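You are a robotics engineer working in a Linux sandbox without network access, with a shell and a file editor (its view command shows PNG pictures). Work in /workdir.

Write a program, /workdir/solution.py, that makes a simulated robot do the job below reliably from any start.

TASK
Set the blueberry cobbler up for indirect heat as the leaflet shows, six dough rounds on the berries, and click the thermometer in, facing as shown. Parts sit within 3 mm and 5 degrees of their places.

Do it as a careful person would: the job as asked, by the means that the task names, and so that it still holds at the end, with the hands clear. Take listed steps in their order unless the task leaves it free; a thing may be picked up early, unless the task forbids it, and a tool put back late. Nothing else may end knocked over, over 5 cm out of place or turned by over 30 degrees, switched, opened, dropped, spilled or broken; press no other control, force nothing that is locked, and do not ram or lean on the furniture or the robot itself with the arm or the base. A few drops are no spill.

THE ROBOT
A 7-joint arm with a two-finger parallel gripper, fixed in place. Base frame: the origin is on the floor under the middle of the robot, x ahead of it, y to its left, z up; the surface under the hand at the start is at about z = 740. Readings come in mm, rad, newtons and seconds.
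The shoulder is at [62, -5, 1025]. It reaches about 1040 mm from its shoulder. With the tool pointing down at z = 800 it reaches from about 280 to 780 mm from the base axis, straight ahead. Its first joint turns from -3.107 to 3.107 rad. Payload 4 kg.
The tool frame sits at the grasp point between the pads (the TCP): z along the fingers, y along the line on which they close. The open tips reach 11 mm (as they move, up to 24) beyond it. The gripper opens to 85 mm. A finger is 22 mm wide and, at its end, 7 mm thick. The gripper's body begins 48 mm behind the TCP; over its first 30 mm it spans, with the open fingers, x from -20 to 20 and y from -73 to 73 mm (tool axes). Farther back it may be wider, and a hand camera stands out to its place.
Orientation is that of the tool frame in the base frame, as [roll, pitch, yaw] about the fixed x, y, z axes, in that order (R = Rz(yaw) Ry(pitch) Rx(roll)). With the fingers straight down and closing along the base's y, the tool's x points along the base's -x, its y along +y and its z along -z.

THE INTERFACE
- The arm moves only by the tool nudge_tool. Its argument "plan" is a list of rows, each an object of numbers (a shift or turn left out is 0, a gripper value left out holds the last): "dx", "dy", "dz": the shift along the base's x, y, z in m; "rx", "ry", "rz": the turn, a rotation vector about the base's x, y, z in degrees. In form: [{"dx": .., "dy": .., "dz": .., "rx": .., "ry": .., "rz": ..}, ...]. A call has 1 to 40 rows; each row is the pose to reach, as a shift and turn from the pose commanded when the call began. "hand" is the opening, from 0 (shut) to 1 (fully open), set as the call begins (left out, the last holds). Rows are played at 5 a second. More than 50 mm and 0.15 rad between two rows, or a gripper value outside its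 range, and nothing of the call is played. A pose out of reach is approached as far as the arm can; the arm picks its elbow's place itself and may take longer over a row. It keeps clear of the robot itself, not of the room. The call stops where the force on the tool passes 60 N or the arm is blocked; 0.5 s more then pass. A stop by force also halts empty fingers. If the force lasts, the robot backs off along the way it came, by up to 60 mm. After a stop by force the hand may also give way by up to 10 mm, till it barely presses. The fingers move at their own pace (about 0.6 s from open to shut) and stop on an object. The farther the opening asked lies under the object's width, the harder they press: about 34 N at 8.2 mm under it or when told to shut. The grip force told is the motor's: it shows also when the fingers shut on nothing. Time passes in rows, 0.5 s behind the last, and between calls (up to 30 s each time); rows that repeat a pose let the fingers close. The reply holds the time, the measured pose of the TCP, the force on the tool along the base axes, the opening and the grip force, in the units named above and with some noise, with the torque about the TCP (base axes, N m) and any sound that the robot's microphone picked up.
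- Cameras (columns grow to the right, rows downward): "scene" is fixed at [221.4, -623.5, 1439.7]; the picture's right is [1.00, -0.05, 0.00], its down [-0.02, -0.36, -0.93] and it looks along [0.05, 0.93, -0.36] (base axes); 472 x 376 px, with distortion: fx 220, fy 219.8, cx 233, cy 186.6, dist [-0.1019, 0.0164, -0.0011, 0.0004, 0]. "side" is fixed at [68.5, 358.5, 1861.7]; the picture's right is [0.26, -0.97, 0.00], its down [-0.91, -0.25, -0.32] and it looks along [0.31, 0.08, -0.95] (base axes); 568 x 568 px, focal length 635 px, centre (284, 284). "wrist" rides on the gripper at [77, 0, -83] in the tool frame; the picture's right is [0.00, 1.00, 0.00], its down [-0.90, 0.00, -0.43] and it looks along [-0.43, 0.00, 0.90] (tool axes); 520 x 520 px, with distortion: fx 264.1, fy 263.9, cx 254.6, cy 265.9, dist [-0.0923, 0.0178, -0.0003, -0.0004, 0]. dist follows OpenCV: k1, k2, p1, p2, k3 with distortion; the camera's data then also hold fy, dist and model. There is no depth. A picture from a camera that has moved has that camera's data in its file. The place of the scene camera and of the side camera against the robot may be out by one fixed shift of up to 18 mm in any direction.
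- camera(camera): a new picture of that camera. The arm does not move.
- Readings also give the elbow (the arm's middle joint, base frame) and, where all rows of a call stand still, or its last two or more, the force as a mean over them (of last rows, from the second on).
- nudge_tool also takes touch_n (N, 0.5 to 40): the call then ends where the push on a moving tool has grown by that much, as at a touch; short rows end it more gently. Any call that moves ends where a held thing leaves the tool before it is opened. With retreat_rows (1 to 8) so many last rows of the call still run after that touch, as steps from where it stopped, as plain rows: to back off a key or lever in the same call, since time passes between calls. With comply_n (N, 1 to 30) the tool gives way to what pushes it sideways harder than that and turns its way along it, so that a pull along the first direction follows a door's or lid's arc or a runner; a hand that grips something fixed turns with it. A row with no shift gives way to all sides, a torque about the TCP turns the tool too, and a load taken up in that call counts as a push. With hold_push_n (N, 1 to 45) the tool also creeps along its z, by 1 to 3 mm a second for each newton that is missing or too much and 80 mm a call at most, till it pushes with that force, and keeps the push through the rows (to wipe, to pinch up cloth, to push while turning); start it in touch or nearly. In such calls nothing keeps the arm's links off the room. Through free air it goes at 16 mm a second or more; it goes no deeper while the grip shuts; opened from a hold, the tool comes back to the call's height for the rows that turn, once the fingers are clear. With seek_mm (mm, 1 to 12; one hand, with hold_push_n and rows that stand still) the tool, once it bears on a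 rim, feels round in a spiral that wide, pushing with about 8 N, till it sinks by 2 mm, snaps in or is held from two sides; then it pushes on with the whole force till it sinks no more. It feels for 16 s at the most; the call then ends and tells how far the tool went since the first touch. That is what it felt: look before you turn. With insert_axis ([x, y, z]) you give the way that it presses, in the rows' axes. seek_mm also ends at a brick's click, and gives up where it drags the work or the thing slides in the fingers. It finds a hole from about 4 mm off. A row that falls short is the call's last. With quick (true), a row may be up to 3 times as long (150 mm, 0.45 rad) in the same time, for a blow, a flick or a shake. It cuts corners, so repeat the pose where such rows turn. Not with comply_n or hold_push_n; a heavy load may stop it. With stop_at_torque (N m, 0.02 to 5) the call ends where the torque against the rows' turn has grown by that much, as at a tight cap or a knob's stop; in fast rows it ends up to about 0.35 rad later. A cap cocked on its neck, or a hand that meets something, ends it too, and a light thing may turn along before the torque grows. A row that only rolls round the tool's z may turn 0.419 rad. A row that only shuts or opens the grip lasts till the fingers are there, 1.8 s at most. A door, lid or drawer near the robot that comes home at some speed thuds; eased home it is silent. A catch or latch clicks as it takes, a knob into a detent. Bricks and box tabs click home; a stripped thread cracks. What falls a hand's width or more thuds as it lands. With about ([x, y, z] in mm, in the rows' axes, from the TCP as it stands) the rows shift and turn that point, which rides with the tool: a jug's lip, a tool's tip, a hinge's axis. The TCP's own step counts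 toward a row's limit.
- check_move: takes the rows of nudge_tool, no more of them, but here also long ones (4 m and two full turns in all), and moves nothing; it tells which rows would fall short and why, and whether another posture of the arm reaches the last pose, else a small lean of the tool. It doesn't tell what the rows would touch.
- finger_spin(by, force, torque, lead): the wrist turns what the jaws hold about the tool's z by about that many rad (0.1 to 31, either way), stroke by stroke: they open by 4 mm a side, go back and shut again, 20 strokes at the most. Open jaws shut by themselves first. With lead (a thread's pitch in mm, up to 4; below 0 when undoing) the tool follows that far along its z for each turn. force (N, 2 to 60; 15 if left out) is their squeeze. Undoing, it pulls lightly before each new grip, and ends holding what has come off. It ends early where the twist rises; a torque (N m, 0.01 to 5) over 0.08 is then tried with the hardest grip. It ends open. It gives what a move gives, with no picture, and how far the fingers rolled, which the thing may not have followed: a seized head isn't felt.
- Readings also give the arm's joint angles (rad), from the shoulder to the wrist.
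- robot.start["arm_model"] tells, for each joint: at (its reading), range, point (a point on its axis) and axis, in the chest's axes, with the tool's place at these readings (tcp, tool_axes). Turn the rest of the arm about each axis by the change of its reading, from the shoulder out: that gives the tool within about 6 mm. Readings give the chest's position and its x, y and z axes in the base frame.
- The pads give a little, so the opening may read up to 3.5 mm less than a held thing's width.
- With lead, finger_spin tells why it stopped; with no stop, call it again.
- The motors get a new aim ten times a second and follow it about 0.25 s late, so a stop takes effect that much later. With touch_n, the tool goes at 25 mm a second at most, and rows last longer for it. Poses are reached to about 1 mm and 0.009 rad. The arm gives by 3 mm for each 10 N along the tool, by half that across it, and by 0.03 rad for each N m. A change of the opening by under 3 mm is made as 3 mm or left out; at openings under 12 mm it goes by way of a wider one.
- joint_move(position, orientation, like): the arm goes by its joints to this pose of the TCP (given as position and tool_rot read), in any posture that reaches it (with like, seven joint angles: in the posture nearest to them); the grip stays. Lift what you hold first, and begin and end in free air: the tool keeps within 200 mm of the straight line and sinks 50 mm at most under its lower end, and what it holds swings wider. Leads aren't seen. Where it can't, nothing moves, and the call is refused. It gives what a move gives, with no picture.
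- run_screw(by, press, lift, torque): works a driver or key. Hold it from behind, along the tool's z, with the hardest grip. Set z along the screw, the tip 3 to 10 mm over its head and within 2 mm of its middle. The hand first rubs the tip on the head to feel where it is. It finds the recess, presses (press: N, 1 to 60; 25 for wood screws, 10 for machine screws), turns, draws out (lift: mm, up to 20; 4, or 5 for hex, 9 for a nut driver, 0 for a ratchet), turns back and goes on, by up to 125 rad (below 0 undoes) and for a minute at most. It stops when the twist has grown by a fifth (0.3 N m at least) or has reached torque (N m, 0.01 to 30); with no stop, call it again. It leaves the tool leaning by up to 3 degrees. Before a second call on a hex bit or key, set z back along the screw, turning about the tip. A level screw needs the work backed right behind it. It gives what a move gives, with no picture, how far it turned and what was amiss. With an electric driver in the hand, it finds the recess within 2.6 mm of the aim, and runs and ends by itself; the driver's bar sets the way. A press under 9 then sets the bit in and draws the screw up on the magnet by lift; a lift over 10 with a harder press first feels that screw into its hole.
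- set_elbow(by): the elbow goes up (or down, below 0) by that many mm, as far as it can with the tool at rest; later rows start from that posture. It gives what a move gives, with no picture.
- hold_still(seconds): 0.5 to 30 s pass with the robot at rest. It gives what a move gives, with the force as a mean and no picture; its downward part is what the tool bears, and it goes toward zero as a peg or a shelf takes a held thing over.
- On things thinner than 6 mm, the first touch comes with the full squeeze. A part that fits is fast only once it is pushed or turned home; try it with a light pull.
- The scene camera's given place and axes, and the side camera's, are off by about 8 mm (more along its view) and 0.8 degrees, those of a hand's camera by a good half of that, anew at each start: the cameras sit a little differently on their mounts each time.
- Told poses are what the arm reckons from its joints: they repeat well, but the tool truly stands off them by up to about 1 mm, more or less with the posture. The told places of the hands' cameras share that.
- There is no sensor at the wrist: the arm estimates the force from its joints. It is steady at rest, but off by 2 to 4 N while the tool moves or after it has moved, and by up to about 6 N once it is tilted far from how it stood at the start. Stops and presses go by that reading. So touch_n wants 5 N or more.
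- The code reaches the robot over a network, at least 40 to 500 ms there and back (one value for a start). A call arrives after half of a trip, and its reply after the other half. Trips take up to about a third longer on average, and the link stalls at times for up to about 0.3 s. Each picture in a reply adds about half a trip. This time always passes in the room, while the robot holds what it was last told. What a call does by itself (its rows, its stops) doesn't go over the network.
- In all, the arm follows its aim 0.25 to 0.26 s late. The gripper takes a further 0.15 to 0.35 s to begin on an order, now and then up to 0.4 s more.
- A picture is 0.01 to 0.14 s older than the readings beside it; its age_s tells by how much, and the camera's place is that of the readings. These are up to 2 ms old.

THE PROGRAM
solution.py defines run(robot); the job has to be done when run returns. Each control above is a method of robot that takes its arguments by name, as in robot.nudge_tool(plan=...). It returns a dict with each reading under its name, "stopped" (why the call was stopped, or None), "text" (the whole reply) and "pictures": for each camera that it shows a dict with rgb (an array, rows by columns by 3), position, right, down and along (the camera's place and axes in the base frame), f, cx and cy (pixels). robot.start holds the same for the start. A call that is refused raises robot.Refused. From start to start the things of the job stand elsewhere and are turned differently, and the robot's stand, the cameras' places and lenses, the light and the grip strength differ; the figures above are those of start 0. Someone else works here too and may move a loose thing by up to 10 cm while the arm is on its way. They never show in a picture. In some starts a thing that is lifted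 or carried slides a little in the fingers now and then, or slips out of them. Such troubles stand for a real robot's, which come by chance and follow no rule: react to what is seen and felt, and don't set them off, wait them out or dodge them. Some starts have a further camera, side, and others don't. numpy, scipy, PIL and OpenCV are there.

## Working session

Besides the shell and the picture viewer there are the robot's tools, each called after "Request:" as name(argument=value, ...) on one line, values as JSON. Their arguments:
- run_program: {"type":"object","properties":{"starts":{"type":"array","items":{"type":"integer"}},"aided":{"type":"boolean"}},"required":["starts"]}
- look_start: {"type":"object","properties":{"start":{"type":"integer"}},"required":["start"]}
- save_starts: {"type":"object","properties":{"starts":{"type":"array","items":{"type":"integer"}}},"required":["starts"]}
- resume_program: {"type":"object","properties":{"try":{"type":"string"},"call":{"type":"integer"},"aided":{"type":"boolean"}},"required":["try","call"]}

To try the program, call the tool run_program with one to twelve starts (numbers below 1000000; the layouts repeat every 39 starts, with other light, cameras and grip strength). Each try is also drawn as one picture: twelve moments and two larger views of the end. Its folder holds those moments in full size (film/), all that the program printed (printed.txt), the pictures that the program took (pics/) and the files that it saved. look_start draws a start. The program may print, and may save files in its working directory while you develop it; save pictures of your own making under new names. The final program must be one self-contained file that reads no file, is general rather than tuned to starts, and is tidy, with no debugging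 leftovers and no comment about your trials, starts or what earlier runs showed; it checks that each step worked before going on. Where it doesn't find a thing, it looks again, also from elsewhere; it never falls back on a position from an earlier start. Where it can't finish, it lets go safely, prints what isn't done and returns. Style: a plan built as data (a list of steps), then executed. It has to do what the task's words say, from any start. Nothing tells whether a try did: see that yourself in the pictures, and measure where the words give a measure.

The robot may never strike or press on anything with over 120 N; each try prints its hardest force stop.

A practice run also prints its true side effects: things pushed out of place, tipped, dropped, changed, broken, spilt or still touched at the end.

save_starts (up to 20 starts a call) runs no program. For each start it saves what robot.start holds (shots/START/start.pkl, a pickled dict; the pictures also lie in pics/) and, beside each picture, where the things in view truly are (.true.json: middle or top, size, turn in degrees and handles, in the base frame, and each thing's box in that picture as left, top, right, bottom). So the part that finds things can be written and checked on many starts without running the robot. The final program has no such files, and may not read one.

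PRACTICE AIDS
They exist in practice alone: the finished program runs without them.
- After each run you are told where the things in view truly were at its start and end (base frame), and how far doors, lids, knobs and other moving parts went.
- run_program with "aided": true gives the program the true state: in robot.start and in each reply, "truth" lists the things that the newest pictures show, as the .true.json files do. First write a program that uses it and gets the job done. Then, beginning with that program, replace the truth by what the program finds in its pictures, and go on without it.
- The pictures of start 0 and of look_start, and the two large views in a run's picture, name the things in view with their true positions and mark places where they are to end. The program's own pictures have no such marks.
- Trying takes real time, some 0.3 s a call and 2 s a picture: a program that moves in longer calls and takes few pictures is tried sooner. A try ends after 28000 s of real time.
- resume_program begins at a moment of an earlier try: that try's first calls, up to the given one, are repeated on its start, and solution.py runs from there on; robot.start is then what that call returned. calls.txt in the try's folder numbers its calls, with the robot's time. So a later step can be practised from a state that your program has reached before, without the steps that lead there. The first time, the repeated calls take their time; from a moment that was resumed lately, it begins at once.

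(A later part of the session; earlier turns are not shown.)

View /workdir/dev/v2.png

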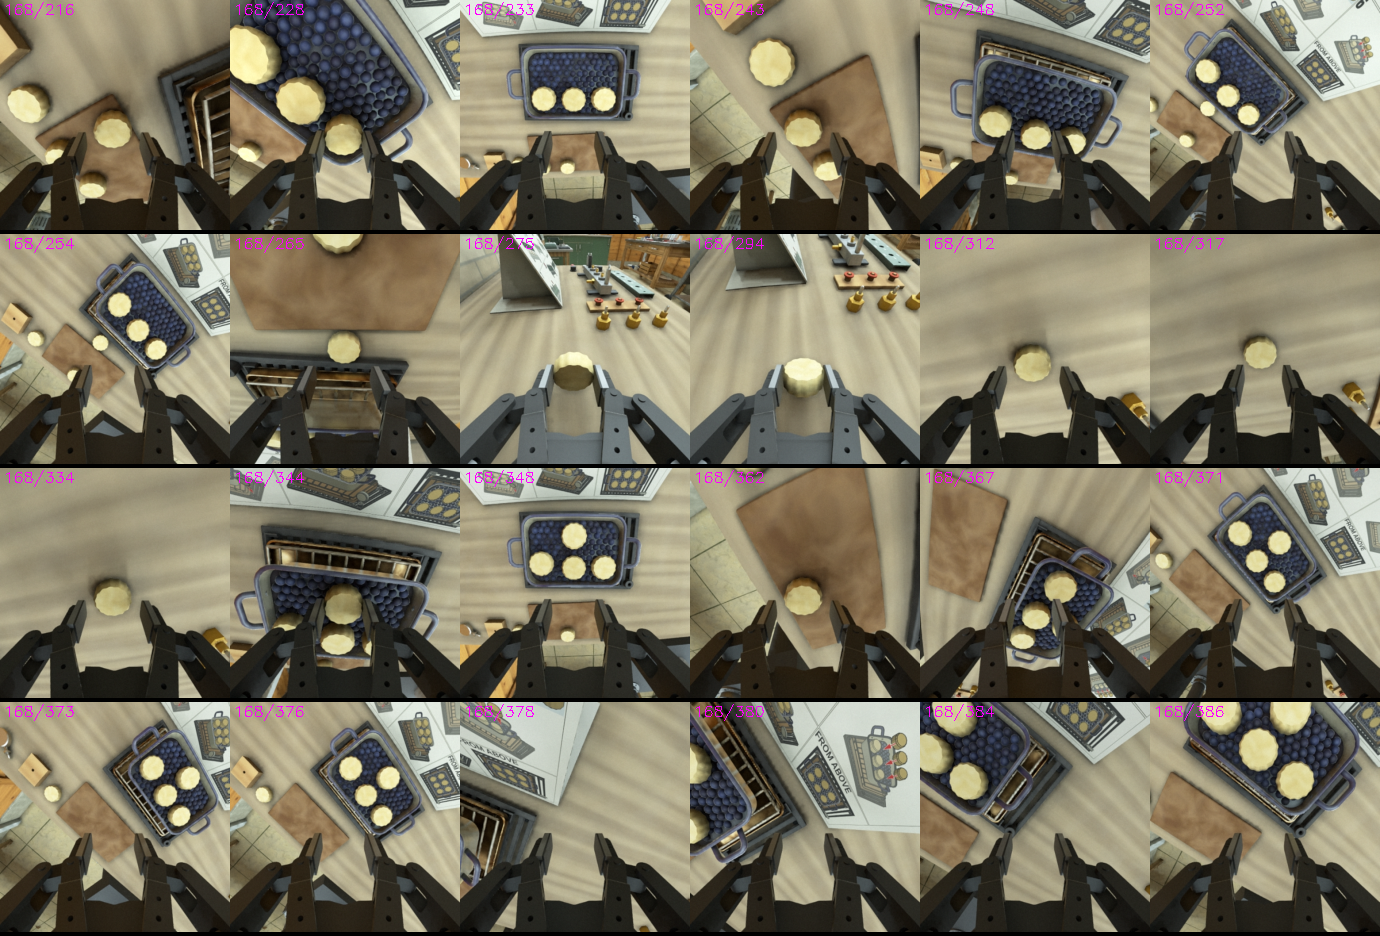

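```bash
cd /workdir; wc -l src/*; grep -n "^def \|^class \|^    def " src/p7*.py src/p8*.py src/p6*.py; cat build.py
```

```text
  162 src/p1_geometry.py
  514 src/p2_vision.py
   48 src/p2z_calib.py
   86 src/p3_room.py
   84 src/p4_arm.py
  121 src/p5_parts.py
  258 src/p6_looking.py
  578 src/p7_job.py
   44 src/p8_plan.py
 1895 total
src/p7_job.py:5:class NoGrip(Trouble):
src/p7_job.py:28:def cheapest(candidates, cost):
src/p7_job.py:34:def tipped(thing, poses, angles):
src/p7_job.py:41:def ways(start, goal, hold):
src/p7_job.py:69:class Job(Bench):
src/p7_job.py:70:    def __init__(self, robot):
src/p7_job.py:76:    def choose(self, thing, grips, goals, limit=np.inf):
src/p7_job.py:99:    def go_down(self, thing, tool):
src/p7_job.py:105:    def close_on(self, thing, grip):
src/p7_job.py:116:    def hover(self, thing, grip):
src/p7_job.py:121:    def check_there(self, thing, leeway):
src/p7_job.py:132:    def take(self, thing, shots, grips, goals, limit=np.inf):
src/p7_job.py:153:    def feel_hold(self):
src/p7_job.py:159:    def give_up_hold(self):
src/p7_job.py:166:    def see_round(self, pose):
src/p7_job.py:178:    def see_hold(self):
src/p7_job.py:206:    def way_to(self, goal, hold, tool, least=0.):
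src/p7_job.py:236:    def carry(self, goal):
src/p7_job.py:251:    def line_up(self, tool):
src/p7_job.py:257:    def first_touch(self, goal):
src/p7_job.py:265:    def lower(self, goal):
src/p7_job.py:285:    def release(self):
src/p7_job.py:292:    def put(self, goal):
src/p7_job.py:297:    def free_places(self, thing):
src/p7_job.py:312:    def lay_aside(self, thing, shots):
src/p7_job.py:324:    def let_go(self):
src/p7_job.py:337:    def places_of(self, thing):
src/p7_job.py:347:    def inspect(self):
src/p7_job.py:377:    def bearer_has_stayed(self, thing):
src/p7_job.py:394:    def miss(self, thing):
src/p7_job.py:407:    def stack(self, part, spot=(0, 0)):
src/p7_job.py:441:    def take_off(self, thing, shots):
src/p7_job.py:448:    def lying_flat(self, thing):
src/p7_job.py:457:    def elbow_room(self, thing):
src/p7_job.py:464:    def clear_parts(self):
src/p7_job.py:471:    def in_socket(self, angle):
src/p7_job.py:475:    def turn_to_front(self, standing):
src/p7_job.py:485:    def standing_goals(self):
src/p7_job.py:488:    def stand_thermometer(self, thing):
src/p7_job.py:524:    def press(self, depth, force):
src/p7_job.py:538:    def poke(self, grip):
src/p7_job.py:547:    def click_in(self):
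src/p7_job.py:573:    def look_over(self):
src/p8_plan.py:21:def carry_out(job, step):
src/p8_plan.py:34:def run(robot):
src/p6_looking.py:18:class OutOfView(Trouble):
src/p6_looking.py:22:def raised(tool, lift):
src/p6_looking.py:27:class Bench:
src/p6_looking.py:30:    def __init__(self, robot):
src/p6_looking.py:37:    def all_of(self, part):
src/p6_looking.py:40:    def solids(self, but=None):
src/p6_looking.py:44:    def front(self):
src/p6_looking.py:49:    def room(self, tools):
src/p6_looking.py:52:    def travel(self, goal):
src/p6_looking.py:69:    def view(self, target, height, spin=0., slant=0., aside=0.):
src/p6_looking.py:83:    def views(self, spots, height):
src/p6_looking.py:90:    def sight(self, thing, shots, guess):
src/p6_looking.py:121:    def seek(self, thing, shots, centre, radius, sure=None):
src/p6_looking.py:158:    def whereabouts(self, thing):
src/p6_looking.py:164:    def look_closely(self, thing, guess):
src/p6_looking.py:180:    def locate(self, thing):
src/p6_looking.py:189:    def find_grate(self):
src/p6_looking.py:209:    def survey(self):
src/p6_looking.py:233:    def find_parts(self, shots):
src/p6_looking.py:252:    def fence_off(self):
"""build.py [final] | [resume RUN AIM-PART]"""
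import glob, sys, pickle
src = ''.join(open(f).read() for f in sorted(glob.glob('/workdir/src/p*.py')))
if 'final' in sys.argv:
    src = ''.join(l for l in src.splitlines(True) if not l.rstrip().endswith('#dev'))
else:
    src += open('/workdir/dev/hooks.py').read()
    if 'resume' in sys.argv:
        f = open(f'/workdir/runs/{sys.argv[2]}/states.pkl', 'rb')
        while True:
            s = pickle.load(f)
            if sys.argv[3] in s['aim']: break
        src += 'RESUME = %r\n' % pickle.dumps(s)
        calls = [l.split() for l in open(f'/workdir/runs/{sys.argv[2]}/calls.txt')]
        print(s['aim'], s['t'], [c for c in calls if abs(float(c[1]) - s['t']) < 1])
if 'drops' in sys.argv: src += 'DROPS = %s\n' % sys.argv[sys.argv.index('drops') + 1]
if 'exp' in sys.argv: src += open(sys.argv[sys.argv.index('exp') + 1]).read()
compile(src, 'solution.py', 'exec')
open('/workdir/solution.py', 'w').write(src)
```

```bash
cd /workdir; sed -n 1,470p src/p7_job.py
```

```text
# ---------------------------------------------------------------------------------------------------- handling

class NoGrip(Trouble):
    pass


# In the tool's frame, `taken` is the held thing's pose as the fingers shut, `offset` its pose after lasting slips, and
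# `sag` how it hangs from there till it is set down. `origin` is where it lay.
Hold = namedtuple("Hold", "thing grip taken offset sag origin")
STACK = vec(-14, 0, 0)
BEARERS = {TRIVET.name: SHIELD_PART, DISH.name: TRIVET_PART, ROUND.name: DISH_PART}
# What shows of the part beneath, the spot on it to look at, and the slant to look with.
SHOWS_BENEATH = {TRIVET.name: (SHIELD_RIM, (0, 0, 20), 0), DISH.name: (TRIVET_FRONT, (0, -72, 25), 20)}
STANDING_HEIGHT = 45.
LIFT = 40.
ROOMY = 13.
FELT = .6  # The least grip force that tells a round from empty fingers.
TOLERANCE, DOUBT = 3., .6  # How far off its place a part may be, and by how much that may be mismeasured.
# How far off its place a part may be left, at one go after another. The trivet may yet be dragged as the dish lands,
# and both of them carry the places of other parts.
LIMITS = TOLERANCE - vec(.9, .7, .5, .3)
STRICTER = {TRIVET.name: .5, DISH.name: .3}
DISH_RECOIL = 1.  # How far the dish springs back towards the hand as the fingers open.


def cheapest(candidates, cost):
    """The three cheapest candidates that are possible at all, each after its cost."""
    priced = sorted(((cost(candidate), candidate) for candidate in candidates), key=itemgetter(0))
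    return [pair for pair in priced[:3] if pair[0] < np.inf]


def tipped(thing, poses, angles):
    """A small thing tipped about its y from these flat poses, with its lowest edge still on the table."""
    length, _, height = thing.part.solids[0].half
    return [shift(z=length * abs(sine(angle)) + height * (abs(sine(angle + 90)) - 1)) @ pose @ turn("y", angle)
            for pose in poses for angle in angles]


def ways(start, goal, hold):
    """Ways for the tool to bring a held thing over the goal: first those that keep it level, low ones first."""
    tool = inverse(hold.offset)
    spin = heading((goal @ tool)[:3, 1]) - heading((start @ tool)[:3, 1])
    righted = turn("z", -spin) @ goal
    righted[:3, 3] = place(start)
    if gap(start, righted)[1] < 30:
        start = righted
    height = max(start[2, 3], goal[2, 3])
    inward = unit((SHOULDER - (place(start) + place(goal)) / 2) * (1, 1, 0))
    timings = (0, 1), (.4, 1), (0, .6), (.3, .7)
    for extra, bow, total, (begin, end) in product((0, 20, 45, 80), (0, 60, -50, 130), both_ways(spin), timings):
        way = []
        for share in np.linspace(0, 1, 25):
            turned = np.clip((share - begin) / (end - begin), 0, 1)
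            pose = turn("z", total * turned) @ blend(start, righted, turned)
            pose[:3, 3] = place(start) + share * (place(goal) - place(start) + 4 * (1 - share) * bow * inward)
            pose[2, 3] = height + extra
            way.append(pose @ tool)
        yield way
    for extra in (20, 60, 110, 170, 230):
        ends = [joints_for(raised(pose @ tool, height + extra - pose[2, 3])) for pose in (start, goal)]
        way = [tool_at(joints) for joints in np.linspace(*ends, 25)]
        log("  by joints", extra, max(tilt(pose @ hold.offset) for pose in way))  #dev
        if hold.thing.small or max(tilt(pose @ hold.offset) for pose in way) < 15:
            yield way


class Job(Bench):
    def __init__(self, robot):
        super().__init__(robot)
        self.hold = None
        self.standing = None
        self.dial_up = False

    def choose(self, thing, grips, goals, limit=np.inf):
        """The easiest and roomiest grip and goal between which the thing can be carried; a goal that is tipped up
        counts against itself. The thing's pose is turned to suit the grip."""
        solids, options = self.solids(thing), []
        starts = [thing.pose @ spin for spin in thing.spins()]
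        for grip in grips:
            taking = cheapest(starts, lambda start: risk(start @ grip.tool, grip.enter, solids)
                              + gap(start @ grip.tool, self.arm.pose)[1] / 1500)
            leaving = taking and cheapest(goals, lambda goal: risk(goal @ grip.tool, grip.leave, solids)
                                          + tilt(goal) / 90)
            for (first, start), (last, goal) in product(taking, leaving):
                wrist = abs(joints_for(start @ grip.tool) - joints_for(goal @ grip.tool))[4:].sum()
                options.append((grip.cost + first + last + wrist / 30, grip, start, goal))
        for cost, grip, start, goal in sorted(options, key=itemgetter(0))[:25]:
            taken = inverse(grip.tool)
            hold = Hold(thing, grip, taken, taken, np.eye(4), start)
            lifted, hovering = shift(z=LIFT + thing.droop) @ start, shift(z=20 + thing.droop) @ goal
            if cost < limit and self.way_to(hovering, hold, lifted @ grip.tool, 7.):
                thing.pose = start
                log("  grip", thing.name, "lean", round(tilt(grip.tool @ turn("x", 180))), (grip.cost, cost - grip.cost))  #dev
                return grip, goal
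        raise NoGrip(f"there is no way to take the {thing.name}")

    def go_down(self, thing, tool):
        self.arm.follow([tool], 40, touch_n=8)
        if gap(self.arm.pose, tool)[0] > 3:
            self.arm.go(backed(self.arm.pose, 50))
            raise Trouble(f"the fingers met something on the way to the {thing.name}")

    def close_on(self, thing, grip):
        """From just above a thing, goes down round it and shuts the fingers."""
        tool = thing.pose @ grip.tool
        self.go_down(thing, tool)
        self.arm.set_opening(grip.shut)
        x, _, z = place(inverse(self.arm.pose) @ tool)
        taken = shift(x, 0, z) @ inverse(grip.tool)
        self.hold = Hold(thing, grip, taken, taken, np.eye(4), thing.pose)
        log("  shut", self.arm.opening, self.arm.reply["gripper_force"], self.arm.reply["wrist_force"], place(self.arm.pose) - place(tool))  #dev
        self.feel_hold()

    def hover(self, thing, grip):
        if abs(self.arm.opening - grip.enter) > 2:
            self.arm.set_opening(grip.enter)
        self.travel(backed(thing.pose @ grip.tool, 50))

    def check_there(self, thing, leeway):
        """Makes sure that a thing hasn't been moved while the hand was on its way, and returns the shot."""
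        shot = self.arm.shoot()
        near = fit(thing.part.shape, [shot], thing.pose, vec(10, 10, 3, 3, 3, 5))
        log("  #%d there" % DEV["n"], thing.name, round(self.arm.pose[2, 3] - thing.pose[2, 3]), near.support, gap(near.pose, thing.pose))  #dev
        least = .25 if thing.part is ROUND_PART else .53
        if near.support < least or gap(near.pose, thing.pose)[0] > leeway:
            self.arm.go(backed(self.arm.pose, 30))
            raise Trouble(f"the {thing.name} isn't where it was")
        return shot

    def take(self, thing, shots, grips, goals, limit=np.inf):
        """Lifts a thing, just seen in the shots, in a grip that suits one of the goals, and returns that goal."""
        dev_truth("top", thing)  #dev
        grip, goal = self.choose(thing, grips, goals, limit)
        self.hover(thing, grip)
        shot = self.check_there(thing, 8 if thing.small else 4.5)
        before = thing.pose
        if thing.small:
            thing.pose = self.sight(thing, [shot, *shots], thing.pose).pose
        dev_truth("near", thing)  #dev
        if gap(before, thing.pose)[1] > 5 or risk(thing.pose @ grip.tool, grip.enter, self.solids(thing)) == np.inf:
            grip, goal = self.choose(thing, grips, goals, limit)
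            self.hover(thing, grip)
        if not thing.steep():
            self.go_down(thing, backed(thing.pose @ grip.tool, 14 if thing.small else 22))
            self.check_there(thing, 9)
        self.close_on(thing, grip)
        self.arm.follow([shift(z=LIFT + thing.droop) @ self.arm.pose], 60)
        self.see_hold()
        return goal

    def feel_hold(self):
        thing, grip, _, offset, sag, _ = self.hold
        thing.pose = self.arm.pose @ sag @ offset
        if not grip.reads[0] < self.arm.opening < grip.reads[1]:
            self.give_up_hold()

    def give_up_hold(self):
        thing = self.hold.thing
        thing.fallen = True
        log("  lost", self.arm.opening, self.arm.reply["gripper_force"])  #dev
        self.release()
        raise Trouble(f"the {thing.name} isn't in the fingers")

    def see_round(self, pose):
        """Fits the held round from this pose on. Its grip is too light always to be felt. It shows poorly against the
        table, so once just lifted it counts as held unless it shows better where it lay."""
        shots, origin, least = [self.arm.shoot()], self.hold.origin, .36
        if gap(pose, shift(z=LIFT) @ origin)[0] < 10:
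            least = max(.15, fit(ROUND, shots, origin, vec(10, 10, 1, 3, 3, .001), 12.).support - .2)
        support = fit(ROUND, shots, pose, vec(5, 1, 3, 5, 10, .001), 12.).support
        log("  #%d round" % DEV["n"], support, self.arm.opening, self.arm.reply["gripper_force"], true_of(self.hold.thing, pose))  #dev
        if support < least and self.arm.reply["gripper_force"] < FELT:
            self.give_up_hold()
        return fit(ROUND, shots, pose, vec(5, 1, .01, .01, .01, .001), 12.)

    def see_hold(self):
        """Checks that the thing is still held, and measures how it has sagged, slid and pitched in the fingers."""
        self.feel_hold()
        thing, taken, offset = self.hold.thing, self.hold.taken, self.hold.offset
        if thing.part is ROUND_PART:
            if self.arm.reply["gripper_force"] < FELT:
                self.see_round(thing.pose)
            return None
        shape, guesses, freedom, notice = thing.part.slipping
        shot, most = self.arm.shoot(), thing.part.sure - .25
        pinch = taken if thing.small else shift(z=fingertip(self.arm.opening) - 8)
        pivot, rest = self.arm.pose @ pinch, inverse(pinch) @ taken
        for guess in [np.eye(4), inverse(pinch) @ offset @ inverse(rest), *guesses]:
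            seen = fit(shape, [shot], pivot @ guess @ rest, freedom, 5. if thing.small else 8., pivot=pivot)
            slip = inverse(pivot) @ seen.pose @ inverse(rest)
            step = np.r_[place(slip), rotation_between(np.eye(4), slip)]
            moved = (abs(step) > notice).any()
            worth = seen.support - .12 * moved - .002 * abs(step).sum()
            if worth > most:
                most = worth
                lasting = step * (notice < NEVER if moved else vec(0 if thing.small else .5, 0, 0, 0, 0, 0))
                slid, hanging = (pinch @ twist(np.r_[lasting[:3], turns[3:]]) @ rest for turns in (lasting, step))
                self.hold = self.hold._replace(offset=slid, sag=hanging @ inverse(slid))
                thing.pose = seen.pose
                dev_seen = seen.support, moved, step[:3], step[3:]  #dev
        dev_hold(self, taken, locals().get("dev_seen"))  #dev
        return shot

    def way_to(self, goal, hold, tool, least=0.):
        """The first way from this pose of the tool that the arm can follow with room to spare, or else the roomiest.
        It climbs as late as it can."""
        solids, body = self.solids(hold.thing), surface(hold.thing.part.solids, 20)
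        body[body[:, 2] < 1, 2] -= hold.thing.droop
        points = np.vstack([apply(hold.offset, body), apply(hold.sag @ hold.offset, body),
                            hand_points(max(hold.grip.shut, hold.grip.reads[0]))])

        def room_along(way):
            slack = max(min(0, ease(way[0]), ease(way[-1])) - .03, -.25)
            if any(ease(pose) < slack for pose in way) or abs(np.diff(list(map(joints_for, way)), axis=0)).max() > 1:
                return -np.inf
            return clearances(swept(way, points), solids, 20.).min()

        best, most = None, least
        for way in ways(tool @ hold.offset, goal, hold):
            room = room_along(way)
            if room > most:
                best, most = way, room
            if room > ROOMY:
                break
        log("  way", most)  #dev
        if most > ROOMY:
            climb = (best[0] @ hold.offset)[2, 3] - (tool @ hold.offset)[2, 3]
            for done in range(24, 7, -2):
                way = [shift(z=-climb * np.clip((done - k) / 8, 0, 1)) @ pose for k, pose in enumerate(best)]
                if room_along(way) > ROOMY:
                    return way
        return best

    def carry(self, goal):
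        """Brings the held thing to a pose in free air, and looks at how it sits there."""
        for _ in range(3):
            way = self.way_to(goal, self.hold, self.arm.pose)
            if way is None:
                break
            dev_drop(self, way)  #dev
            if all(gap(self.arm.pose, leg[-1])[0] < .5 or self.arm.follow(leg)
                   for leg in (way[:1], way[1:], [goal @ inverse(self.hold.offset)])):
                return self.see_hold()
            if "left" not in (self.arm.reply["stopped"] or ""):
                break
            self.see_hold()
        raise Trouble(f"the {self.hold.thing.name} couldn't be carried")

    def line_up(self, tool):
        """Brings the tool exactly to a pose close by."""
        for _ in range(2):
            if max(gap(self.arm.pose, tool)) > .4:
                self.arm.follow([tool], 60)

    def first_touch(self, goal):
        """The tool's pose at which the lowest edge of the held thing, as it hangs, is at its place in the goal."""
        thing, _, _, offset, sag, _ = self.hold
        tool = goal @ inverse(offset)
        hanging = tool @ sag @ offset
        lowest = -np.sign(hanging[2, :3]) * (abs(hanging[2, :3]) > .02) * (*thing.part.solids[0].half[:2], 0)
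        return shift(*apply(goal, lowest) - apply(hanging, lowest)) @ tool

    def lower(self, goal):
        """Sets the held thing down on its lowest edge and lets it settle about that. A round that proves to have slid
        is moved over."""
        thing = self.hold.thing
        for _ in range(3):
            touch, rest = self.first_touch(goal), goal @ inverse(self.hold.offset)
            self.line_up(shift(z=8) @ touch)
            self.arm.follow([touch, rest, shift(z=-1 if thing.small else -3) @ rest], 40, touch_n=10)
            self.feel_hold()
            log("  lowered", place(touch) - place(rest), place(self.arm.pose) - place(rest), self.arm.reply["wrist_force"][2], self.arm.opening, self.arm.reply["gripper_force"])  #dev
            if thing.part is not ROUND_PART or tilt(goal) > 1:
                break
            seen = self.see_round(goal)
            slide = (place(seen.pose) - place(goal)) @ np.cross(self.arm.pose[:3, 1], UP)
            log("  #%d down" % DEV["n"], seen.support, slide)  #dev
            if seen.support < .35 or abs(slide) < 2:
                break
            self.hold = self.hold._replace(offset=inverse(self.arm.pose) @ seen.pose)
            self.arm.follow([shift(z=6) @ self.arm.pose], 40)

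    def release(self):
        (thing, grip, _, offset, *_), self.hold = self.hold, None
        thing.pose = self.arm.pose @ offset
        self.arm.set_opening(max(grip.leave, self.arm.opening + 3))
        clear = backed(self.arm.pose, 25)
        self.arm.go(clear, raised(clear, 35), speed=100)

    def put(self, goal):
        self.carry(shift(z=20 + self.hold.thing.droop) @ self.first_touch(goal) @ self.hold.offset)
        self.lower(goal)
        self.release()

    def free_places(self, thing):
        """Poses for a small thing on free parts of the table, those first where it can best be taken again."""
        solids = self.solids(thing)
        centre = vec(*place(self.grate.pose)[:2], self.table + thing.part.levels[0])
        spots = [centre + (x, y, 0) for x in range(-560, 561, 35) for y in range(-560, 561, 35)]
        spots = [spot for spot in spots if cv2.pointPolygonTest(self.area, tuple(spot[:2]), True) > 35]
        spots.sort(key=lambda spot: abs(np.linalg.norm(spot - SHOULDER) - 650) / 20
                   - clearances(spot, solids[1:], 80.).min())
        angles, grip = ((range(-90, 91, 30), STANDING_GRIPS[0]) if thing.part is THERMOMETER_PART
                        else (range(0, 360, 30), STEEP_GRIPS[1]))
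        poses = [shift(*spot) @ turn("z", bearing(spot) + angle) for spot in spots[:24] for angle in angles]
        body = surface(thing.part.solids, 12)
        poses = [pose for pose in poses if clearances(apply(pose, body), solids[1:]).min() > 10]
        return sorted(poses, key=lambda pose: risk(pose @ grip.tool, grip.enter, solids))

    def lay_aside(self, thing, shots):
        """Lays a thing that lies awkwardly flat on the table. A small one may be let go tipped up, to drop flat.
        A round that is upside down is stood on its edge, to be laid down the other way next."""
        grips, goals = thing.part.grips, [thing.home @ spin for spin in thing.spins()]
        if thing.part is THERMOMETER_PART:
            goals = tipped(thing, self.free_places(thing)[:14], (0, -12, -24))
        elif thing.part is ROUND_PART:
            grips = STEEP_GRIPS + EDGE_GRIPS
            goals = tipped(thing, self.free_places(thing)[:40], (0, 18, 36, 90, 100, 180))
        thing.fallen = True
        self.put(self.take(thing, shots, grips, goals))

    def let_go(self):
        """After trouble: puts back what is still held, or else sets it down where it is."""
        with suppress(*MISHAPS):
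            if self.hold is not None:
                self.feel_hold()
                self.put(self.hold.origin)
        with suppress(Trouble):
            if self.hold is not None:
                self.arm.follow([shift(z=self.table + 5 - self.hold.thing.pose[2, 3]) @ self.arm.pose], 40, touch_n=8)
                self.release()

    # ------------------------------------------------------------------------------------------------ the stack

    def places_of(self, thing):
        """Where a thing belongs: going by the grate, and going by the part that bears it."""
        by_grate = self.grate.pose @ shift(*STACK + (*thing.spot, thing.part.levels[-1]))
        if thing.name not in BEARERS:
            return by_grate, by_grate
        bearer, = self.all_of(BEARERS[thing.name])
        by_bearer = level(bearer.turned_like(by_grate)) @ shift(*thing.spot)
        by_bearer[2, 3] = by_grate[2, 3]
        return by_grate, blend(by_grate, by_bearer, .75 if bearer.part is TRIVET_PART else 1)

    def inspect(self):
        """Measures the grate and what is on top of it from straight above, and returns the things that are seen."""
        stacked = [thing for thing in self.things
                   if thing.spot is not None and gap(thing.pose, self.places_of(thing)[0])[0] < 30]
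        covers = [(thing.pose, (92, 64, 50)) for thing in stacked if thing.part is DISH_PART]
        centre = apply(self.grate.pose, STACK + GRATE_TOP * UP)
        shot = self.view(centre, 300, wrap(yaw(self.front()) + 90 - bearing(centre)))
        frame = GRATE._replace(edges=GRATE.edges[:1]) if stacked else GRATE
        grate = fit(frame, [shot], self.grate.pose, FLAT, 5., covers)
        log("  grate", grate.support, gap(grate.pose, self.grate.pose))  #dev
        if grate.support < GRATE_PART.sure:
            grate = fit_grate(frame, [shot], place(self.grate.pose), 120, FLAT)
            if grate.support < GRATE_PART.sure + .2:
                raise Trouble("the grate doesn't show clearly")
        before, self.grate.pose = self.grate.pose, level(Thing(GRATE_PART, grate.pose).turned_like(self.grate.pose))
        if gap(before, self.grate.pose)[0] > 2.5:
            for thing in stacked:
                thing.pose = self.grate.pose @ inverse(before) @ thing.pose
        seen, highest = [], max((thing.part.levels[-1] for thing in stacked), default=0)
        for thing in stacked:
            if thing.part.levels[-1] < highest and thing.part is not DISH_PART:
                continue
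            guess = shift(z=self.table + thing.part.levels[-1] - thing.pose[2, 3]) @ level(thing.pose)
            sighting = fit(ROUND, [shot], guess, FLAT * NO_SPIN) if thing.small else self.sight(thing, [shot], guess)
            if sighting.support > thing.part.sure - .1:
                thing.pose = sighting.pose
                seen.append(thing)
            dev_inspect(self, thing, sighting)  #dev
        return seen

    def bearer_has_stayed(self, thing):
        """Measures the part beneath a large thing by what shows of it. It may have been dragged."""
        if thing.name not in SHOWS_BENEATH:
            return True
        bearer, = self.all_of(BEARERS[thing.name])
        shape, spot, slant = SHOWS_BENEATH[thing.name]
        pose = bearer.turned_like(self.front())
        target = apply(pose, spot)
        shot = self.view(target, 260, wrap(yaw(pose) + 90 - bearing(target)), slant)
        guesses = [pose @ shift(x, y) for x in range(-12, 13, 4) for y in (-4, 0, 4)]
        moved, unmoved = (best_fit(shape, [shot], starts, FLAT, 3.) for starts in (guesses, [pose]))
        seen = moved if moved.support > unmoved.support + .04 else unmoved
        if seen.support > .68:
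            bearer.pose = seen.pose
        log("  #%d beneath" % DEV["n"], bearer.name, seen.support, place(inverse(pose) @ seen.pose)[:2], "miss", self.miss(bearer), true_of(bearer, seen.pose), "before", true_of(bearer, pose))  #dev
        return self.miss(bearer) < 2.8

    def miss(self, thing):
        """How far a thing is off its places at worst. The dish may be 1 mm more off where the outer rounds lie."""
        misses = []
        for goal in self.places_of(thing):
            pose = thing.turned_like(goal)
            if abs(pose[2, 3] - goal[2, 3]) > 4 or gap(pose, goal)[1] > 4 and not thing.small:
                return np.inf
            misses.append(np.hypot(*(place(pose) - place(goal))[:2]))
            if thing.part is DISH_PART:
                misses += [np.hypot(*(apply(pose, spot) - apply(goal, spot))[:2]) - 1
                           for spot in product((-56, 56), (-28, 28), [0])]
        return max(misses)

    def stack(self, part, spot=(0, 0)):
        """Puts a part in its place on the grate, and corrects it till it is seen to sit well."""
        thing = next((thing for thing in self.all_of(part) if thing.spot == spot), None)
        if thing is None:
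            thing = max((thing for thing in self.all_of(part) if thing.spot is None), key=self.elbow_room)
            thing.spot = spot
        trim = np.zeros(3)
        for limit in LIMITS - STRICTER.get(thing.name, 0):
            shots = self.lying_flat(thing)
            goal = blend(*self.places_of(thing), .5)
            recoil = shift(y=DISH_RECOIL if part is DISH_PART else 0)
            goals = [shift(*trim) @ goal @ spin @ recoil for spin in thing.spins()]
            try:
                self.put(self.take(thing, shots, part.grips, goals))
            except NoGrip:
                if self.miss(thing) > TOLERANCE + DOUBT:
                    raise
                print(f"A {thing.name} stays about {self.miss(thing):.1f} mm off its place: no grip fits there.")
                return
            dev_drag(self, thing)  #dev
            if thing not in self.inspect():
                continue
            if not self.bearer_has_stayed(thing):
                self.take_off(thing, self.locate(thing))
                continue
            miss = self.miss(thing)
            if limit < miss < 4:
                trim[:2] += (place(blend(*self.places_of(thing), .5)) - place(thing.pose))[:2] / 2
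            if miss < limit and thing.fallen and part is ROUND_PART:
                self.locate(thing)
            if miss < limit and not thing.steep():
                return
        raise Trouble(f"the {thing.name} doesn't come to sit in its place")

    def take_off(self, thing, shots):
        """Lays a thing aside. A large one may have moved its bearer, which is then put right."""
        self.lay_aside(thing, shots)
        for bearer in [] if thing.small else self.all_of(BEARERS.get(thing.name)):
            if bearer not in self.inspect() or self.miss(bearer) > LIMITS[0]:
                self.stack(bearer.part)

    def lying_flat(self, thing):
        """Finds a thing, lays it flat if it leans too far, and returns the shots."""
        for _ in range(5):
            shots = self.locate(thing)
            if not thing.steep():
                return shots
            self.take_off(thing, shots)
        raise Trouble(f"the {thing.name} doesn't come to lie flat")

    def elbow_room(self, thing):
        others = [solid for other in self.things if other is not thing and other.part is not BOARD_PART
                  for solid in other.solids()]
        return clearances(thing.top(), others, 100.).min()

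    # ------------------------------------------------------------------------------------------------ the thermometer

    def clear_parts(self):
        """Takes the thermometer away where it leans on a part that is to be lifted."""
        thing, = self.all_of(THERMOMETER_PART)
        parts = [solid for other in self.things if other.part.grips and not other.small for solid in other.solids()]
        if tilt(thing.pose) > 15 and clearances(surface(thing.solids(), 8), parts).min() < 8:
            self.lay_aside(thing, self.locate(thing))
```

```bash
cd /workdir; cat src/p4_arm.py src/p5_parts.py src/p8_plan.py; cat dev/hooks.py
```

```text
# ---------------------------------------------------------------------------------------------------- the arm

class Trouble(Exception):
    """Something didn't go as planned. The step may be tried again."""


MISHAPS = Trouble, ValueError, IndexError, cv2.error  # The latter come of sums that fail on a poor picture.
ROW_KEYS = "dx", "dy", "dz", "rx", "ry", "rz"
ROWS_A_SECOND, MOST_ROWS, TURN_SPEED = 5, 40, 38.


class Arm:
    def __init__(self, robot):
        self.robot = robot
        self.mount = None
        self.clicked = False
        self.read(robot.start)

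    def read(self, reply):
        self.reply = reply
        self.pose = shift(*reply["position"])
        self.pose[:3, :3] = Rotation.from_euler("xyz", reply["tool_rot"]).as_matrix()
        self.joints = vec(*reply["joint angles"])
        self.opening = reply["opening"]
        self.clicked |= bool(re.search(r"^heard.*(snap|click)", reply["text"], re.MULTILINE))

    def shoot(self):
        reply = self.robot.camera(camera="wrist")
        shot = Shot(reply["pictures"]["wrist"], self.opening, self.mount)
        dev_shot(self, reply, shot)  #dev
        return shot

    def nudge(self, poses, **options):
        """Plays the poses as rows and tells whether they ran to their end."""
        rows = [np.r_[(place(pose) - place(self.pose)) / 1000, rotation_between(self.pose, pose)] for pose in poses]
        try:
            self.read(self.robot.nudge_tool(plan=[dict(zip(ROW_KEYS, map(float, row))) for row in rows], **options))
        except self.robot.Refused as refusal:
            raise Trouble(f"a move was refused ({refusal})") from refusal
        dev_nudge(self, poses, options)  #dev
        return not self.reply["stopped"] and "out of reach" not in self.reply["text"]

    def follow(self, poses, speed=200., **options):
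        """Goes through the poses, starting and stopping gently, and tells whether it got to the last."""
        poses = [self.pose, *poses]
        legs = [gap(a, b) for a, b in zip(poses, poses[1:])]
        clock = np.cumsum([0] + [max(length / speed, angle / TURN_SPEED, 1e-3) for length, angle in legs])
        needed = 1.5 * ROWS_A_SECOND * clock[-1]
        calls = int(np.ceil(needed / (MOST_ROWS - 1)))
        beats = np.linspace(0, 1, int(np.ceil(needed / calls)) + 1)[1:]
        for call in range(calls):
            times = (call + beats ** 2 * (3 - 2 * beats)) / calls * clock[-1]
            marks = np.minimum(np.interp(times, clock, range(len(poses))), len(legs) - 1e-9)
            rows = [blend(poses[int(mark)], poses[int(mark) + 1], mark % 1) for mark in marks]
            if not self.nudge(rows + rows[-1:], **options):
                return False
        return True

    def go(self, *poses, speed=200., **options):
        if not self.follow(poses, speed, **options):
            raise Trouble(f"the arm stopped short ({self.reply['stopped'] or 'out of reach'})")

    def swing(self, goal):
        """Goes by the joints to the posture with the elbow straight up."""
        joints = joints_for(goal)
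        angles = Rotation.from_matrix(goal[:3, :3]).as_euler("xyz")
        try:
            self.read(self.robot.joint_move(position=place(goal).tolist(), orientation=angles.tolist(),
                                            like=joints.tolist()))
        except self.robot.Refused:
            log("joint_move refused", place(goal), joints)  #dev
            self.go(*[tool_at(q) for q in np.linspace(self.joints, joints, 30)[1:]])
        if gap(self.pose, goal)[0] > 15:
            raise Trouble("the arm didn't get where it was sent")

    def set_opening(self, opening):
        """The fingers may halt at a first touch. From too near their aim, they only get there by way of a wider one."""
        for _ in range(4):
            if self.nudge([self.pose] * 3, hand=opening / FULL_OPENING):
                break
            if .8 < self.opening - opening < 3.5:
                self.nudge([self.pose] * 3, hand=(self.opening + 4) / FULL_OPENING)


# ---------------------------------------------------------------------------------------------------- parts and grips

# `tool` is the tool's pose in the part's frame. The fingers come in at the opening `enter`, are told to go to `shut`,
# then read within `reads`, and let go at `leave`.
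Grip = namedtuple("Grip", "tool enter shut reads leave cost")
LEANS = (0, 12, -12, 24, 35, 45)
UPRIGHT = turn("y", 90)


def pads(orientation, spot, width, ahead=0.):
    """The tool with its fingertips, `width` apart, at `spot`, and then moved `ahead` along their ends."""
    return shift(*spot) @ orientation @ shift(x=ahead, z=-fingertip(width))


def sine(angle):
    return np.sin(np.radians(angle))


SHIELD_GRIPS = [
    Grip(pads(hand(along + back, lean), (*wall, 5 + abs(sine(lean)) * (11 - 12 * abs(sine(lean)))), 3, 12 * sine(lean)),
         25, 0, (1.5, 7), 25, cost + abs(lean) / 150)
    for wall, along, cost in (((0, -78.5), 0, 0), ((113.5, 0), 90, .3)) for back in (0, 180) for lean in LEANS]
TRIVET_GRIPS = [Grip(pads(hand(90, lean), (x, 0, 22), 48), 55, 30, (44, 51), 55, abs(lean) / 100 + abs(x) / 30)
                for x in (0, 22, -22, 44, -44, 66, -66) for lean in LEANS]
DISH_GRIPS = [
    Grip(pads(turn("x", 13) @ hand(towards, lean), (0, -60.3, 32.6 + 11 * abs(sine(lean))), 4),
         25, 0, (2, 12), 25, abs(lean) / 40)
    for towards in (0, 180) for lean in (0, 10, -10, 20)]
ROUND_GRIPS = [Grip(pads(hand(0, lean), (0, 0, 2), 42, 8 * sine(lean)),
                    enter, 41.5, (33, 46), 46.5, cost + abs(lean) / 100)
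               for enter, cost in ((58, 0), (50, .3)) for lean in LEANS]
ROUND_GRIPS += [Grip(pads(hand(0, lean), (0, 0, 2), 42, ahead), 50, 41.5, (33, 46), 46.5, 1.)  # For tight corners.
                for lean, ahead in ((0, 6), (0, -6), (-24, -3), (55, 6.5))]
STEEP_GRIPS = [Grip(pads(hand(0, lean), (0, 0, 0), 42) @ shift(z=past),
                    enter, 41.5, (33, 46), 50, cost + shallow + min(lean, 75) / 100)
               for enter, cost in ((58, 0), (50, .3)) for past, shallow in ((6, 0), (0, .5))
               for lean in range(25, 195, 13)]
EDGE_GRIPS = [Grip(pads(turn("y", -90) @ hand(towards), (past, 0, 0), 19), enter, 18, (12, 23), 30, cost + shallow)
              for enter, cost in ((36, 1.5), (29, 1.8)) for past, shallow in ((4, 0), (-6, .4))
              for towards in (90, -90)]
RIM_GRIPS = [Grip(pads(hand(towards, lean), (0, 0, max(-3.5, 11 * abs(sine(lean)) - 10)), 46, 7 * sine(lean)),
                  enter, 30, (42, 49), 58, cost + abs(lean) / 100 + abs(sine(towards)) / 4)
             for enter, cost in ((60, 0), (53, .3)) for towards in (0, 25, -25, 180, 155, -155, 45, -45, 135, -135)
             for lean in (*LEANS, 55, 65)]
COLLAR_GRIPS = [Grip(pads(hand(towards, lean), (37, 0, -3.5), 16, min(lean / 4, 6)),
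                     enter, 0, (12, 18), 28, cost + lean / 100)
                for enter, cost in ((28, 1), (21, 1.4)) for towards in (0, 180) for lean in (0, 12, 24, 35)]
STANDING_GRIPS = [Grip(pads(hand(0, lean), (7, 0, 2.5), 46), opening, 30, (42, 49), opening, cost + narrow)
                  for lean, cost in ((50, 0), (42, .2), (56, .2)) for opening, narrow in ((60, 0), (53, .2))]
FACE_GRIPS = [Grip(inverse(UPRIGHT) @ pads(hand(towards, lean), (0, 0, 7), 14), 34, 0, (11, 18), 34, abs(lean) / 60)
              for towards in (90, -90) for lean in (0, 12, -12, 24, 35)]

# How a held part may slip: from one of the `guesses` on, with a `freedom` as in `fit`. A slip is made up for once a
# shift or turn passes its `notice`; those without one vanish as the part is set down.
Slipping = namedtuple("Slipping", "shape guesses freedom notice")
NEVER = np.inf
WALL_SLIPS = [shift(x=-6), shift(x=6), shift(z=6), *[turn("y", angle) for angle in range(-40, 41, 4) if angle]]
SAGS = [turn("x", angle) for angle in (-18, -12, -6, 6, 12, 18)]
DIAL_SLIPS = [*[shift(**{axis: by}) for axis in "xz" for by in (-5, 5)],
              *[turn("y", pitch) @ turn("z", spin) for pitch in range(-30, 31, 10) for spin in range(-21, 22, 7)]]
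SHIELD_SLIPPING = Slipping(SHIELD, WALL_SLIPS, vec(3, .5, 3, 5, 5, .5), vec(2.7, NEVER, 4.5, NEVER, 3, NEVER))
TRIVET_SLIPPING = SHIELD_SLIPPING._replace(shape=HELD_TRIVET)
DISH_SLIPPING = SHIELD_SLIPPING._replace(shape=DISH, guesses=WALL_SLIPS + SAGS)
DIAL_SLIPPING = Slipping(HELD_THERMOMETER, DIAL_SLIPS, vec(2, .5, 2, 1, 3, 3), vec(2.7, NEVER, 2.7, NEVER, 3.5, 2.5))

# `afar` is the shape to search for and `sure` the support that counts as seen. `levels` are the heights over the
# table at which the part may lie flat; the last is the one in the stack.
Part = namedtuple("Part", "shape afar sure levels solids grips slipping", defaults=((), None))

GRATE_PART = Part(GRATE, GRATE, .5, (0,), [
    slab(146, 96, 0, GRATE_TOP), slab(10.5, 10.5, 0, SOCKET_TOP, 10.5, at=SOCKET_PLACE[:2]),
    *[slab(14, 14, 0, 26, at=(x - 14, y)) for x in (-110, 110) for y in (-75, 75)]])
SHIELD_PART = Part(SHIELD, SHIELD, .7, (0, 17.4), [slab(115, 80, 0, 3, 10), slab(115, 80, 0, 20, 10, 3)],
                   SHIELD_GRIPS, SHIELD_SLIPPING)
TRIVET_PART = Part(TRIVET, TRIVET, .7, (0, 21.2), [slab(109.5, 74.5, 0, 30)], TRIVET_GRIPS, TRIVET_SLIPPING)
DISH_PART = Part(DISH, DISH, .48, (0, 51.2), [
    slab(88, 59, 0, 34, 20), slab(94, 65.5, 0, 50.5, 24, 5.7), *[slab(15, 28, 42, 50, at=(x, 0)) for x in (-112, 112)]],
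    DISH_GRIPS, DISH_SLIPPING)
ROUND_PART = Part(ROUND, ROUND_FROM_AFAR, .5, (10, 18, 27.4, 38, 115.2, 95.2), [slab(22, 22, -10, 10, 22)], ROUND_GRIPS)
THERMOMETER_PART = Part(THERMOMETER, DIAL, .62, (7.7, 15.7, 25.1), [
    slab(23, 23, -7.5, 7.5, 23), slab(16, 4, -4, 4, at=(39, 0)), slab(3, 8, -7.5, 7.5, at=(37, 0))],
    RIM_GRIPS + COLLAR_GRIPS, DIAL_SLIPPING)
BOARD_PART = Part(BOARD, BOARD, .45, (0,), [slab(115, 65, 0, 8)])
BLOCK_PART = Part(BLOCK, BLOCK, .85, (0,), [slab(30, 30, 0, 22)])
LEAFLET_PART = Part(LEAFLET, LEAFLET_FOOT, .7, (2,), [
    Solid(turn("x", 63) @ shift(0, 149, -20), vec(214, 152, 22), 0, 0), slab(214, 60, 0, 140, at=(0, 135))])


class Thing:
    """A part on the table. `home` is where it was found, `spot` its place on the grate once its turn has come.
    `droop` is how far its edge may sink unseen while it is carried."""

    def __init__(self, part, pose=None):
        self.part, self.pose, self.home, self.spot = part, pose, None, None
        self.fallen = False
        self.name = part.shape.name
        self.small = min(part.shape.size[:2]) < 30
        self.droop = 0 if self.small else 20

    def solids(self):
        return posed(self.pose, self.part.solids)

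    def top(self):
        return apply(self.pose, (0, 0, self.part.shape.size[2]))

    def footprint(self):
        return self.pose, self.part.afar.size

    def steep(self):
        """Whether the thing leans so far that it has to be laid flat before it can be put in its place."""
        return tilt(self.pose) > (STEEP if self.small else 6)

    def spins(self):
        """The turns that leave the thing looking the same."""
        return [turn("z", angle) for angle in np.arange(0, 360, self.part.shape.symmetry or 7.5)]

    def turned_like(self, other):
        """Of the poses that leave the thing looking the same, the one nearest to the other pose."""
        return min((self.pose @ spin for spin in self.spins()), key=lambda pose: gap(pose, other)[1])


# ---------------------------------------------------------------------------------------------------- the plan

Step = namedtuple("Step", "aim action arguments", defaults=((),))
PLAN = [
    Step("finding the grate and the parts", Job.survey),
    Step("freeing the parts to be lifted", Job.clear_parts),
    Step("the heat shield on the grate", Job.stack, (SHIELD_PART,)),
    Step("the trivet in the shield", Job.stack, (TRIVET_PART,)),
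    Step("the dish on the trivet", Job.stack, (DISH_PART,)),
    *[Step(f"the {row} {column} dough round", Job.stack, (ROUND_PART, (x, y)))
      for row, y in (("front", -28), ("back", 28)) for column, x in (("middle", 0), ("left", -56), ("right", 56))],
    Step("a look over the six rounds", Job.look_over),
    Step("the thermometer clicked in, facing the front", Job.click_in),
    Step("the last look over the cobbler", Job.look_over),
]
ATTEMPTS = 8


def carry_out(job, step):
    """Tries a step till it works, and tells whether it did."""
    for _ in range(ATTEMPTS):
        try:
            step.action(job, *step.arguments)
            return True
        except MISHAPS as trouble:
            print(f"Trouble with {step.aim}: {trouble}.")
            if not isinstance(trouble, Trouble): log("!! BUG", __import__("traceback").format_exc())  #dev
            job.let_go()
    return False


def run(robot):
    job = Job(robot)
    plan = dev_start(job, PLAN)  #dev
    for number, step in enumerate(PLAN):
        if step not in plan: continue  #dev
        dev_step(job, step)  #dev
        if not carry_out(job, step):
            print("Not done: " + "; ".join(step.aim for step in PLAN[number:]) + ".")
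            return
    dev_step(job, None)  #dev
    print("Done.")


# ---- dev hooks
import pickle, time, os
np.set_printoptions(precision=1, suppress=True, linewidth=250)
DEV = dict(n=0, truth=[], arm=None, log=None)
RESUME = None
def fmt(v):
    if isinstance(v, (float, np.floating)): return '%.2f' % v
    if isinstance(v, (tuple, list)): return '(' + ' '.join(fmt(x) for x in v) + ')'
    return str(v)
def log(*a):
    if DEV['log'] is None: DEV['log'] = open('log.txt', 'a')
    DEV['log'].write(' '.join(fmt(x) for x in a) + '\n'); DEV['log'].flush()
_print = print
def print(*a):
    _print(*a); log('!!', *a)
def dev_shot(arm, reply, shot):
    DEV['n'] += 1; DEV['truth'] = reply.get('truth') or []
    pic = dict(reply['pictures']['wrist']); pic['rgb'] = cv2.imencode('.png', pic['rgb'])[1]
    with open('shots.pkl', 'ab') as f: pickle.dump(dict(n=DEV['n'], pic=pic, opening=arm.opening, mount=arm.mount, truth=DEV['truth'], tool=arm.pose, t=arm.reply['time_s']), f)
def dev_nudge(arm, poses, options):
    if arm.reply['elbow'][2] < 1080 and gap(poses[0], poses[-1])[0] > 30: log('    elbow', arm.reply['elbow'], arm.joints)
    r = arm.reply; heard = [l for l in r['text'].splitlines() if l.startswith('heard')]
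    if r['stopped'] or heard or 'out of reach' in r['text']:
        log('    nudge', r['time_s'], str(r['stopped'])[:50], heard, 'reach!' * ('out of reach' in r['text']), gap(arm.pose, poses[-1]), r['wrist_force'], r['opening'], r['gripper_force'])
def true_of(thing, pose):
    key = {'heat shield': 'shield', 'dough round': 'round', 'grate': 'baking', 'block': 'stand'}.get(thing.name, thing.name)
    mid = apply(pose, {'thermometer': (15.5, 0, 0), 'leaflet': (0, 96, 132), 'grate': (0, 0, 17), 'dough round': (0, 0, 0)}.get(thing.name, (0, 0, thing.part.shape.size[2] / 2)))
    L = [t for t in DEV['truth'] if key in t['name']]
    if not L: return ''
    t = min(L, key=lambda t: np.linalg.norm(mid - t['centre']))
    return 'err %s yaw %.1f truetilt %s' % (mid - t['centre'], 0 if thing.name == 'dough round' else wrap(2 * (yaw(pose) - t['yaw'] - 90 * (thing.name == 'thermometer'))) / 2, t['tilt'])
def dev_truth(tag, thing):
    log('  #%d' % DEV['n'], tag, thing.name, place(thing.pose), 'tilt %.1f' % tilt(thing.pose), true_of(thing, thing.pose))
def dev_seek(thing, sightings):
    log('    seek', thing.name, sorted([s.support for s in sightings])[::-1][:6])
def dev_hold(job, before, seen):
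    h = job.hold
    log('  #%d' % DEV['n'], 'hold', seen, job.arm.opening, job.arm.reply['gripper_force'], true_of(h.thing, h.thing.pose))
    with open('holds.pkl', 'ab') as f: pickle.dump(dict(n=DEV['n'], kind='hold', name=h.thing.name, expected=job.arm.pose @ before, seen=h.thing.pose), f)
def dev_extra(job, kind):
    job.arm.shoot(); h = job.hold
    log('  #%d' % DEV['n'], kind, true_of(h.thing, job.arm.pose @ h.offset))
    with open('holds.pkl', 'ab') as f: pickle.dump(dict(n=DEV['n'], kind=kind, name=h.thing.name, expected=job.arm.pose @ h.offset, grate=job.grate.pose), f)
def dev_inspect(job, thing, sighting):
    DEV.setdefault('seen', {}); key = (thing.name, thing.spot); m = job.miss(thing)
    if abs(DEV['seen'].get(key, -9) - m) < .5 and sighting.support > thing.part.sure: return
    DEV['seen'][key] = m
    log('  #%d' % DEV['n'], 'sits', thing.name, thing.spot, sighting.support, 'miss', job.miss(thing), (place(thing.pose) - place(job.places_of(thing)[0]))[:2], true_of(thing, sighting.pose))
PARTS = {p.shape.name: p for p in (GRATE_PART, SHIELD_PART, TRIVET_PART, DISH_PART, ROUND_PART, THERMOMETER_PART, BOARD_PART, BLOCK_PART, LEAFLET_PART)}
def dev_step(job, step):
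    log('==', step and step.aim, 't', job.arm.reply['time_s'])
    state = dict(aim=step and step.aim, t=job.arm.reply['time_s'], mount=job.arm.mount, table=job.table, area=job.area, walls=[tuple(w) for w in job.walls], things=[(t.name, t.pose, t.spot) for t in job.things])
    with open('states.pkl', 'ab') as f: pickle.dump(state, f)
def dev_start(job, plan):
    if RESUME is None: return plan
    s = pickle.loads(RESUME); job.arm.mount = s['mount']; job.table = s['table']; job.area = s['area'].reshape(-1, 2); job.walls = [Solid(*w) for w in s['walls']]
    for n, pose, spot in s['things']:
        t = Thing(PARTS[n], pose); t.spot = spot; t.home = pose; job.things.append(t)
    job.grate = job.things[0]
    return plan[[p.aim for p in plan].index(s['aim']):]
DROPS = {}
def dev_drag(job, thing):
    if DROPS.get('drag') and thing.part is DISH_PART and not DEV.get('dragged'):
        DEV['dragged'] = 1; tv, = job.all_of(TRIVET_PART); P = tv.turned_like(job.front()); job.arm.set_opening(0)
        s = 1 if job.grate.pose[0, 3] % 2 < 1 else -1
        tool = lambda x: P @ pads(hand(90, 12), (s * x, -52, 22), 0)
        job.travel(shift(z=70) @ tool(122)); job.arm.go(tool(122), speed=50); job.arm.follow([tool(111.5)], 10)
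        job.arm.go(tool(124), shift(z=70) @ tool(124), speed=50); log('  DRAG')
def dev_drop(job, way):
    """DROPS: name -> how many of its carries are cut short by opening the fingers."""
    h = job.hold; arm = job.arm
    rng = DEV.setdefault('rng', np.random.default_rng(int(abs(job.grate.pose[0, 3]) * 1000) + DROPS.get('seed', 0)))
    done = DEV.setdefault('dropped', set())
    if id(h.thing) in done or rng.random() > DROPS.get(h.thing.name, 0): return
    done.add(id(h.thing)); k = int(rng.integers(2, 25))
    if not (arm.follow(way[:1]) and arm.follow(way[1:k + 1])): return job.see_hold()
    arm.nudge([blend(way[k - 1], way[k], 1 + min(1, 7 / (1e-6 + gap(way[k - 1], way[k])[1])))], hand=min(arm.opening + 14, 85) / FULL_OPENING)
    arm.nudge([arm.pose] * 3, hand=min(arm.opening + 6, 85) / FULL_OPENING)
    log('  DROP', h.thing.name, k, place(arm.pose @ h.offset) - (0, 0, job.table))
    job.give_up_hold()
```

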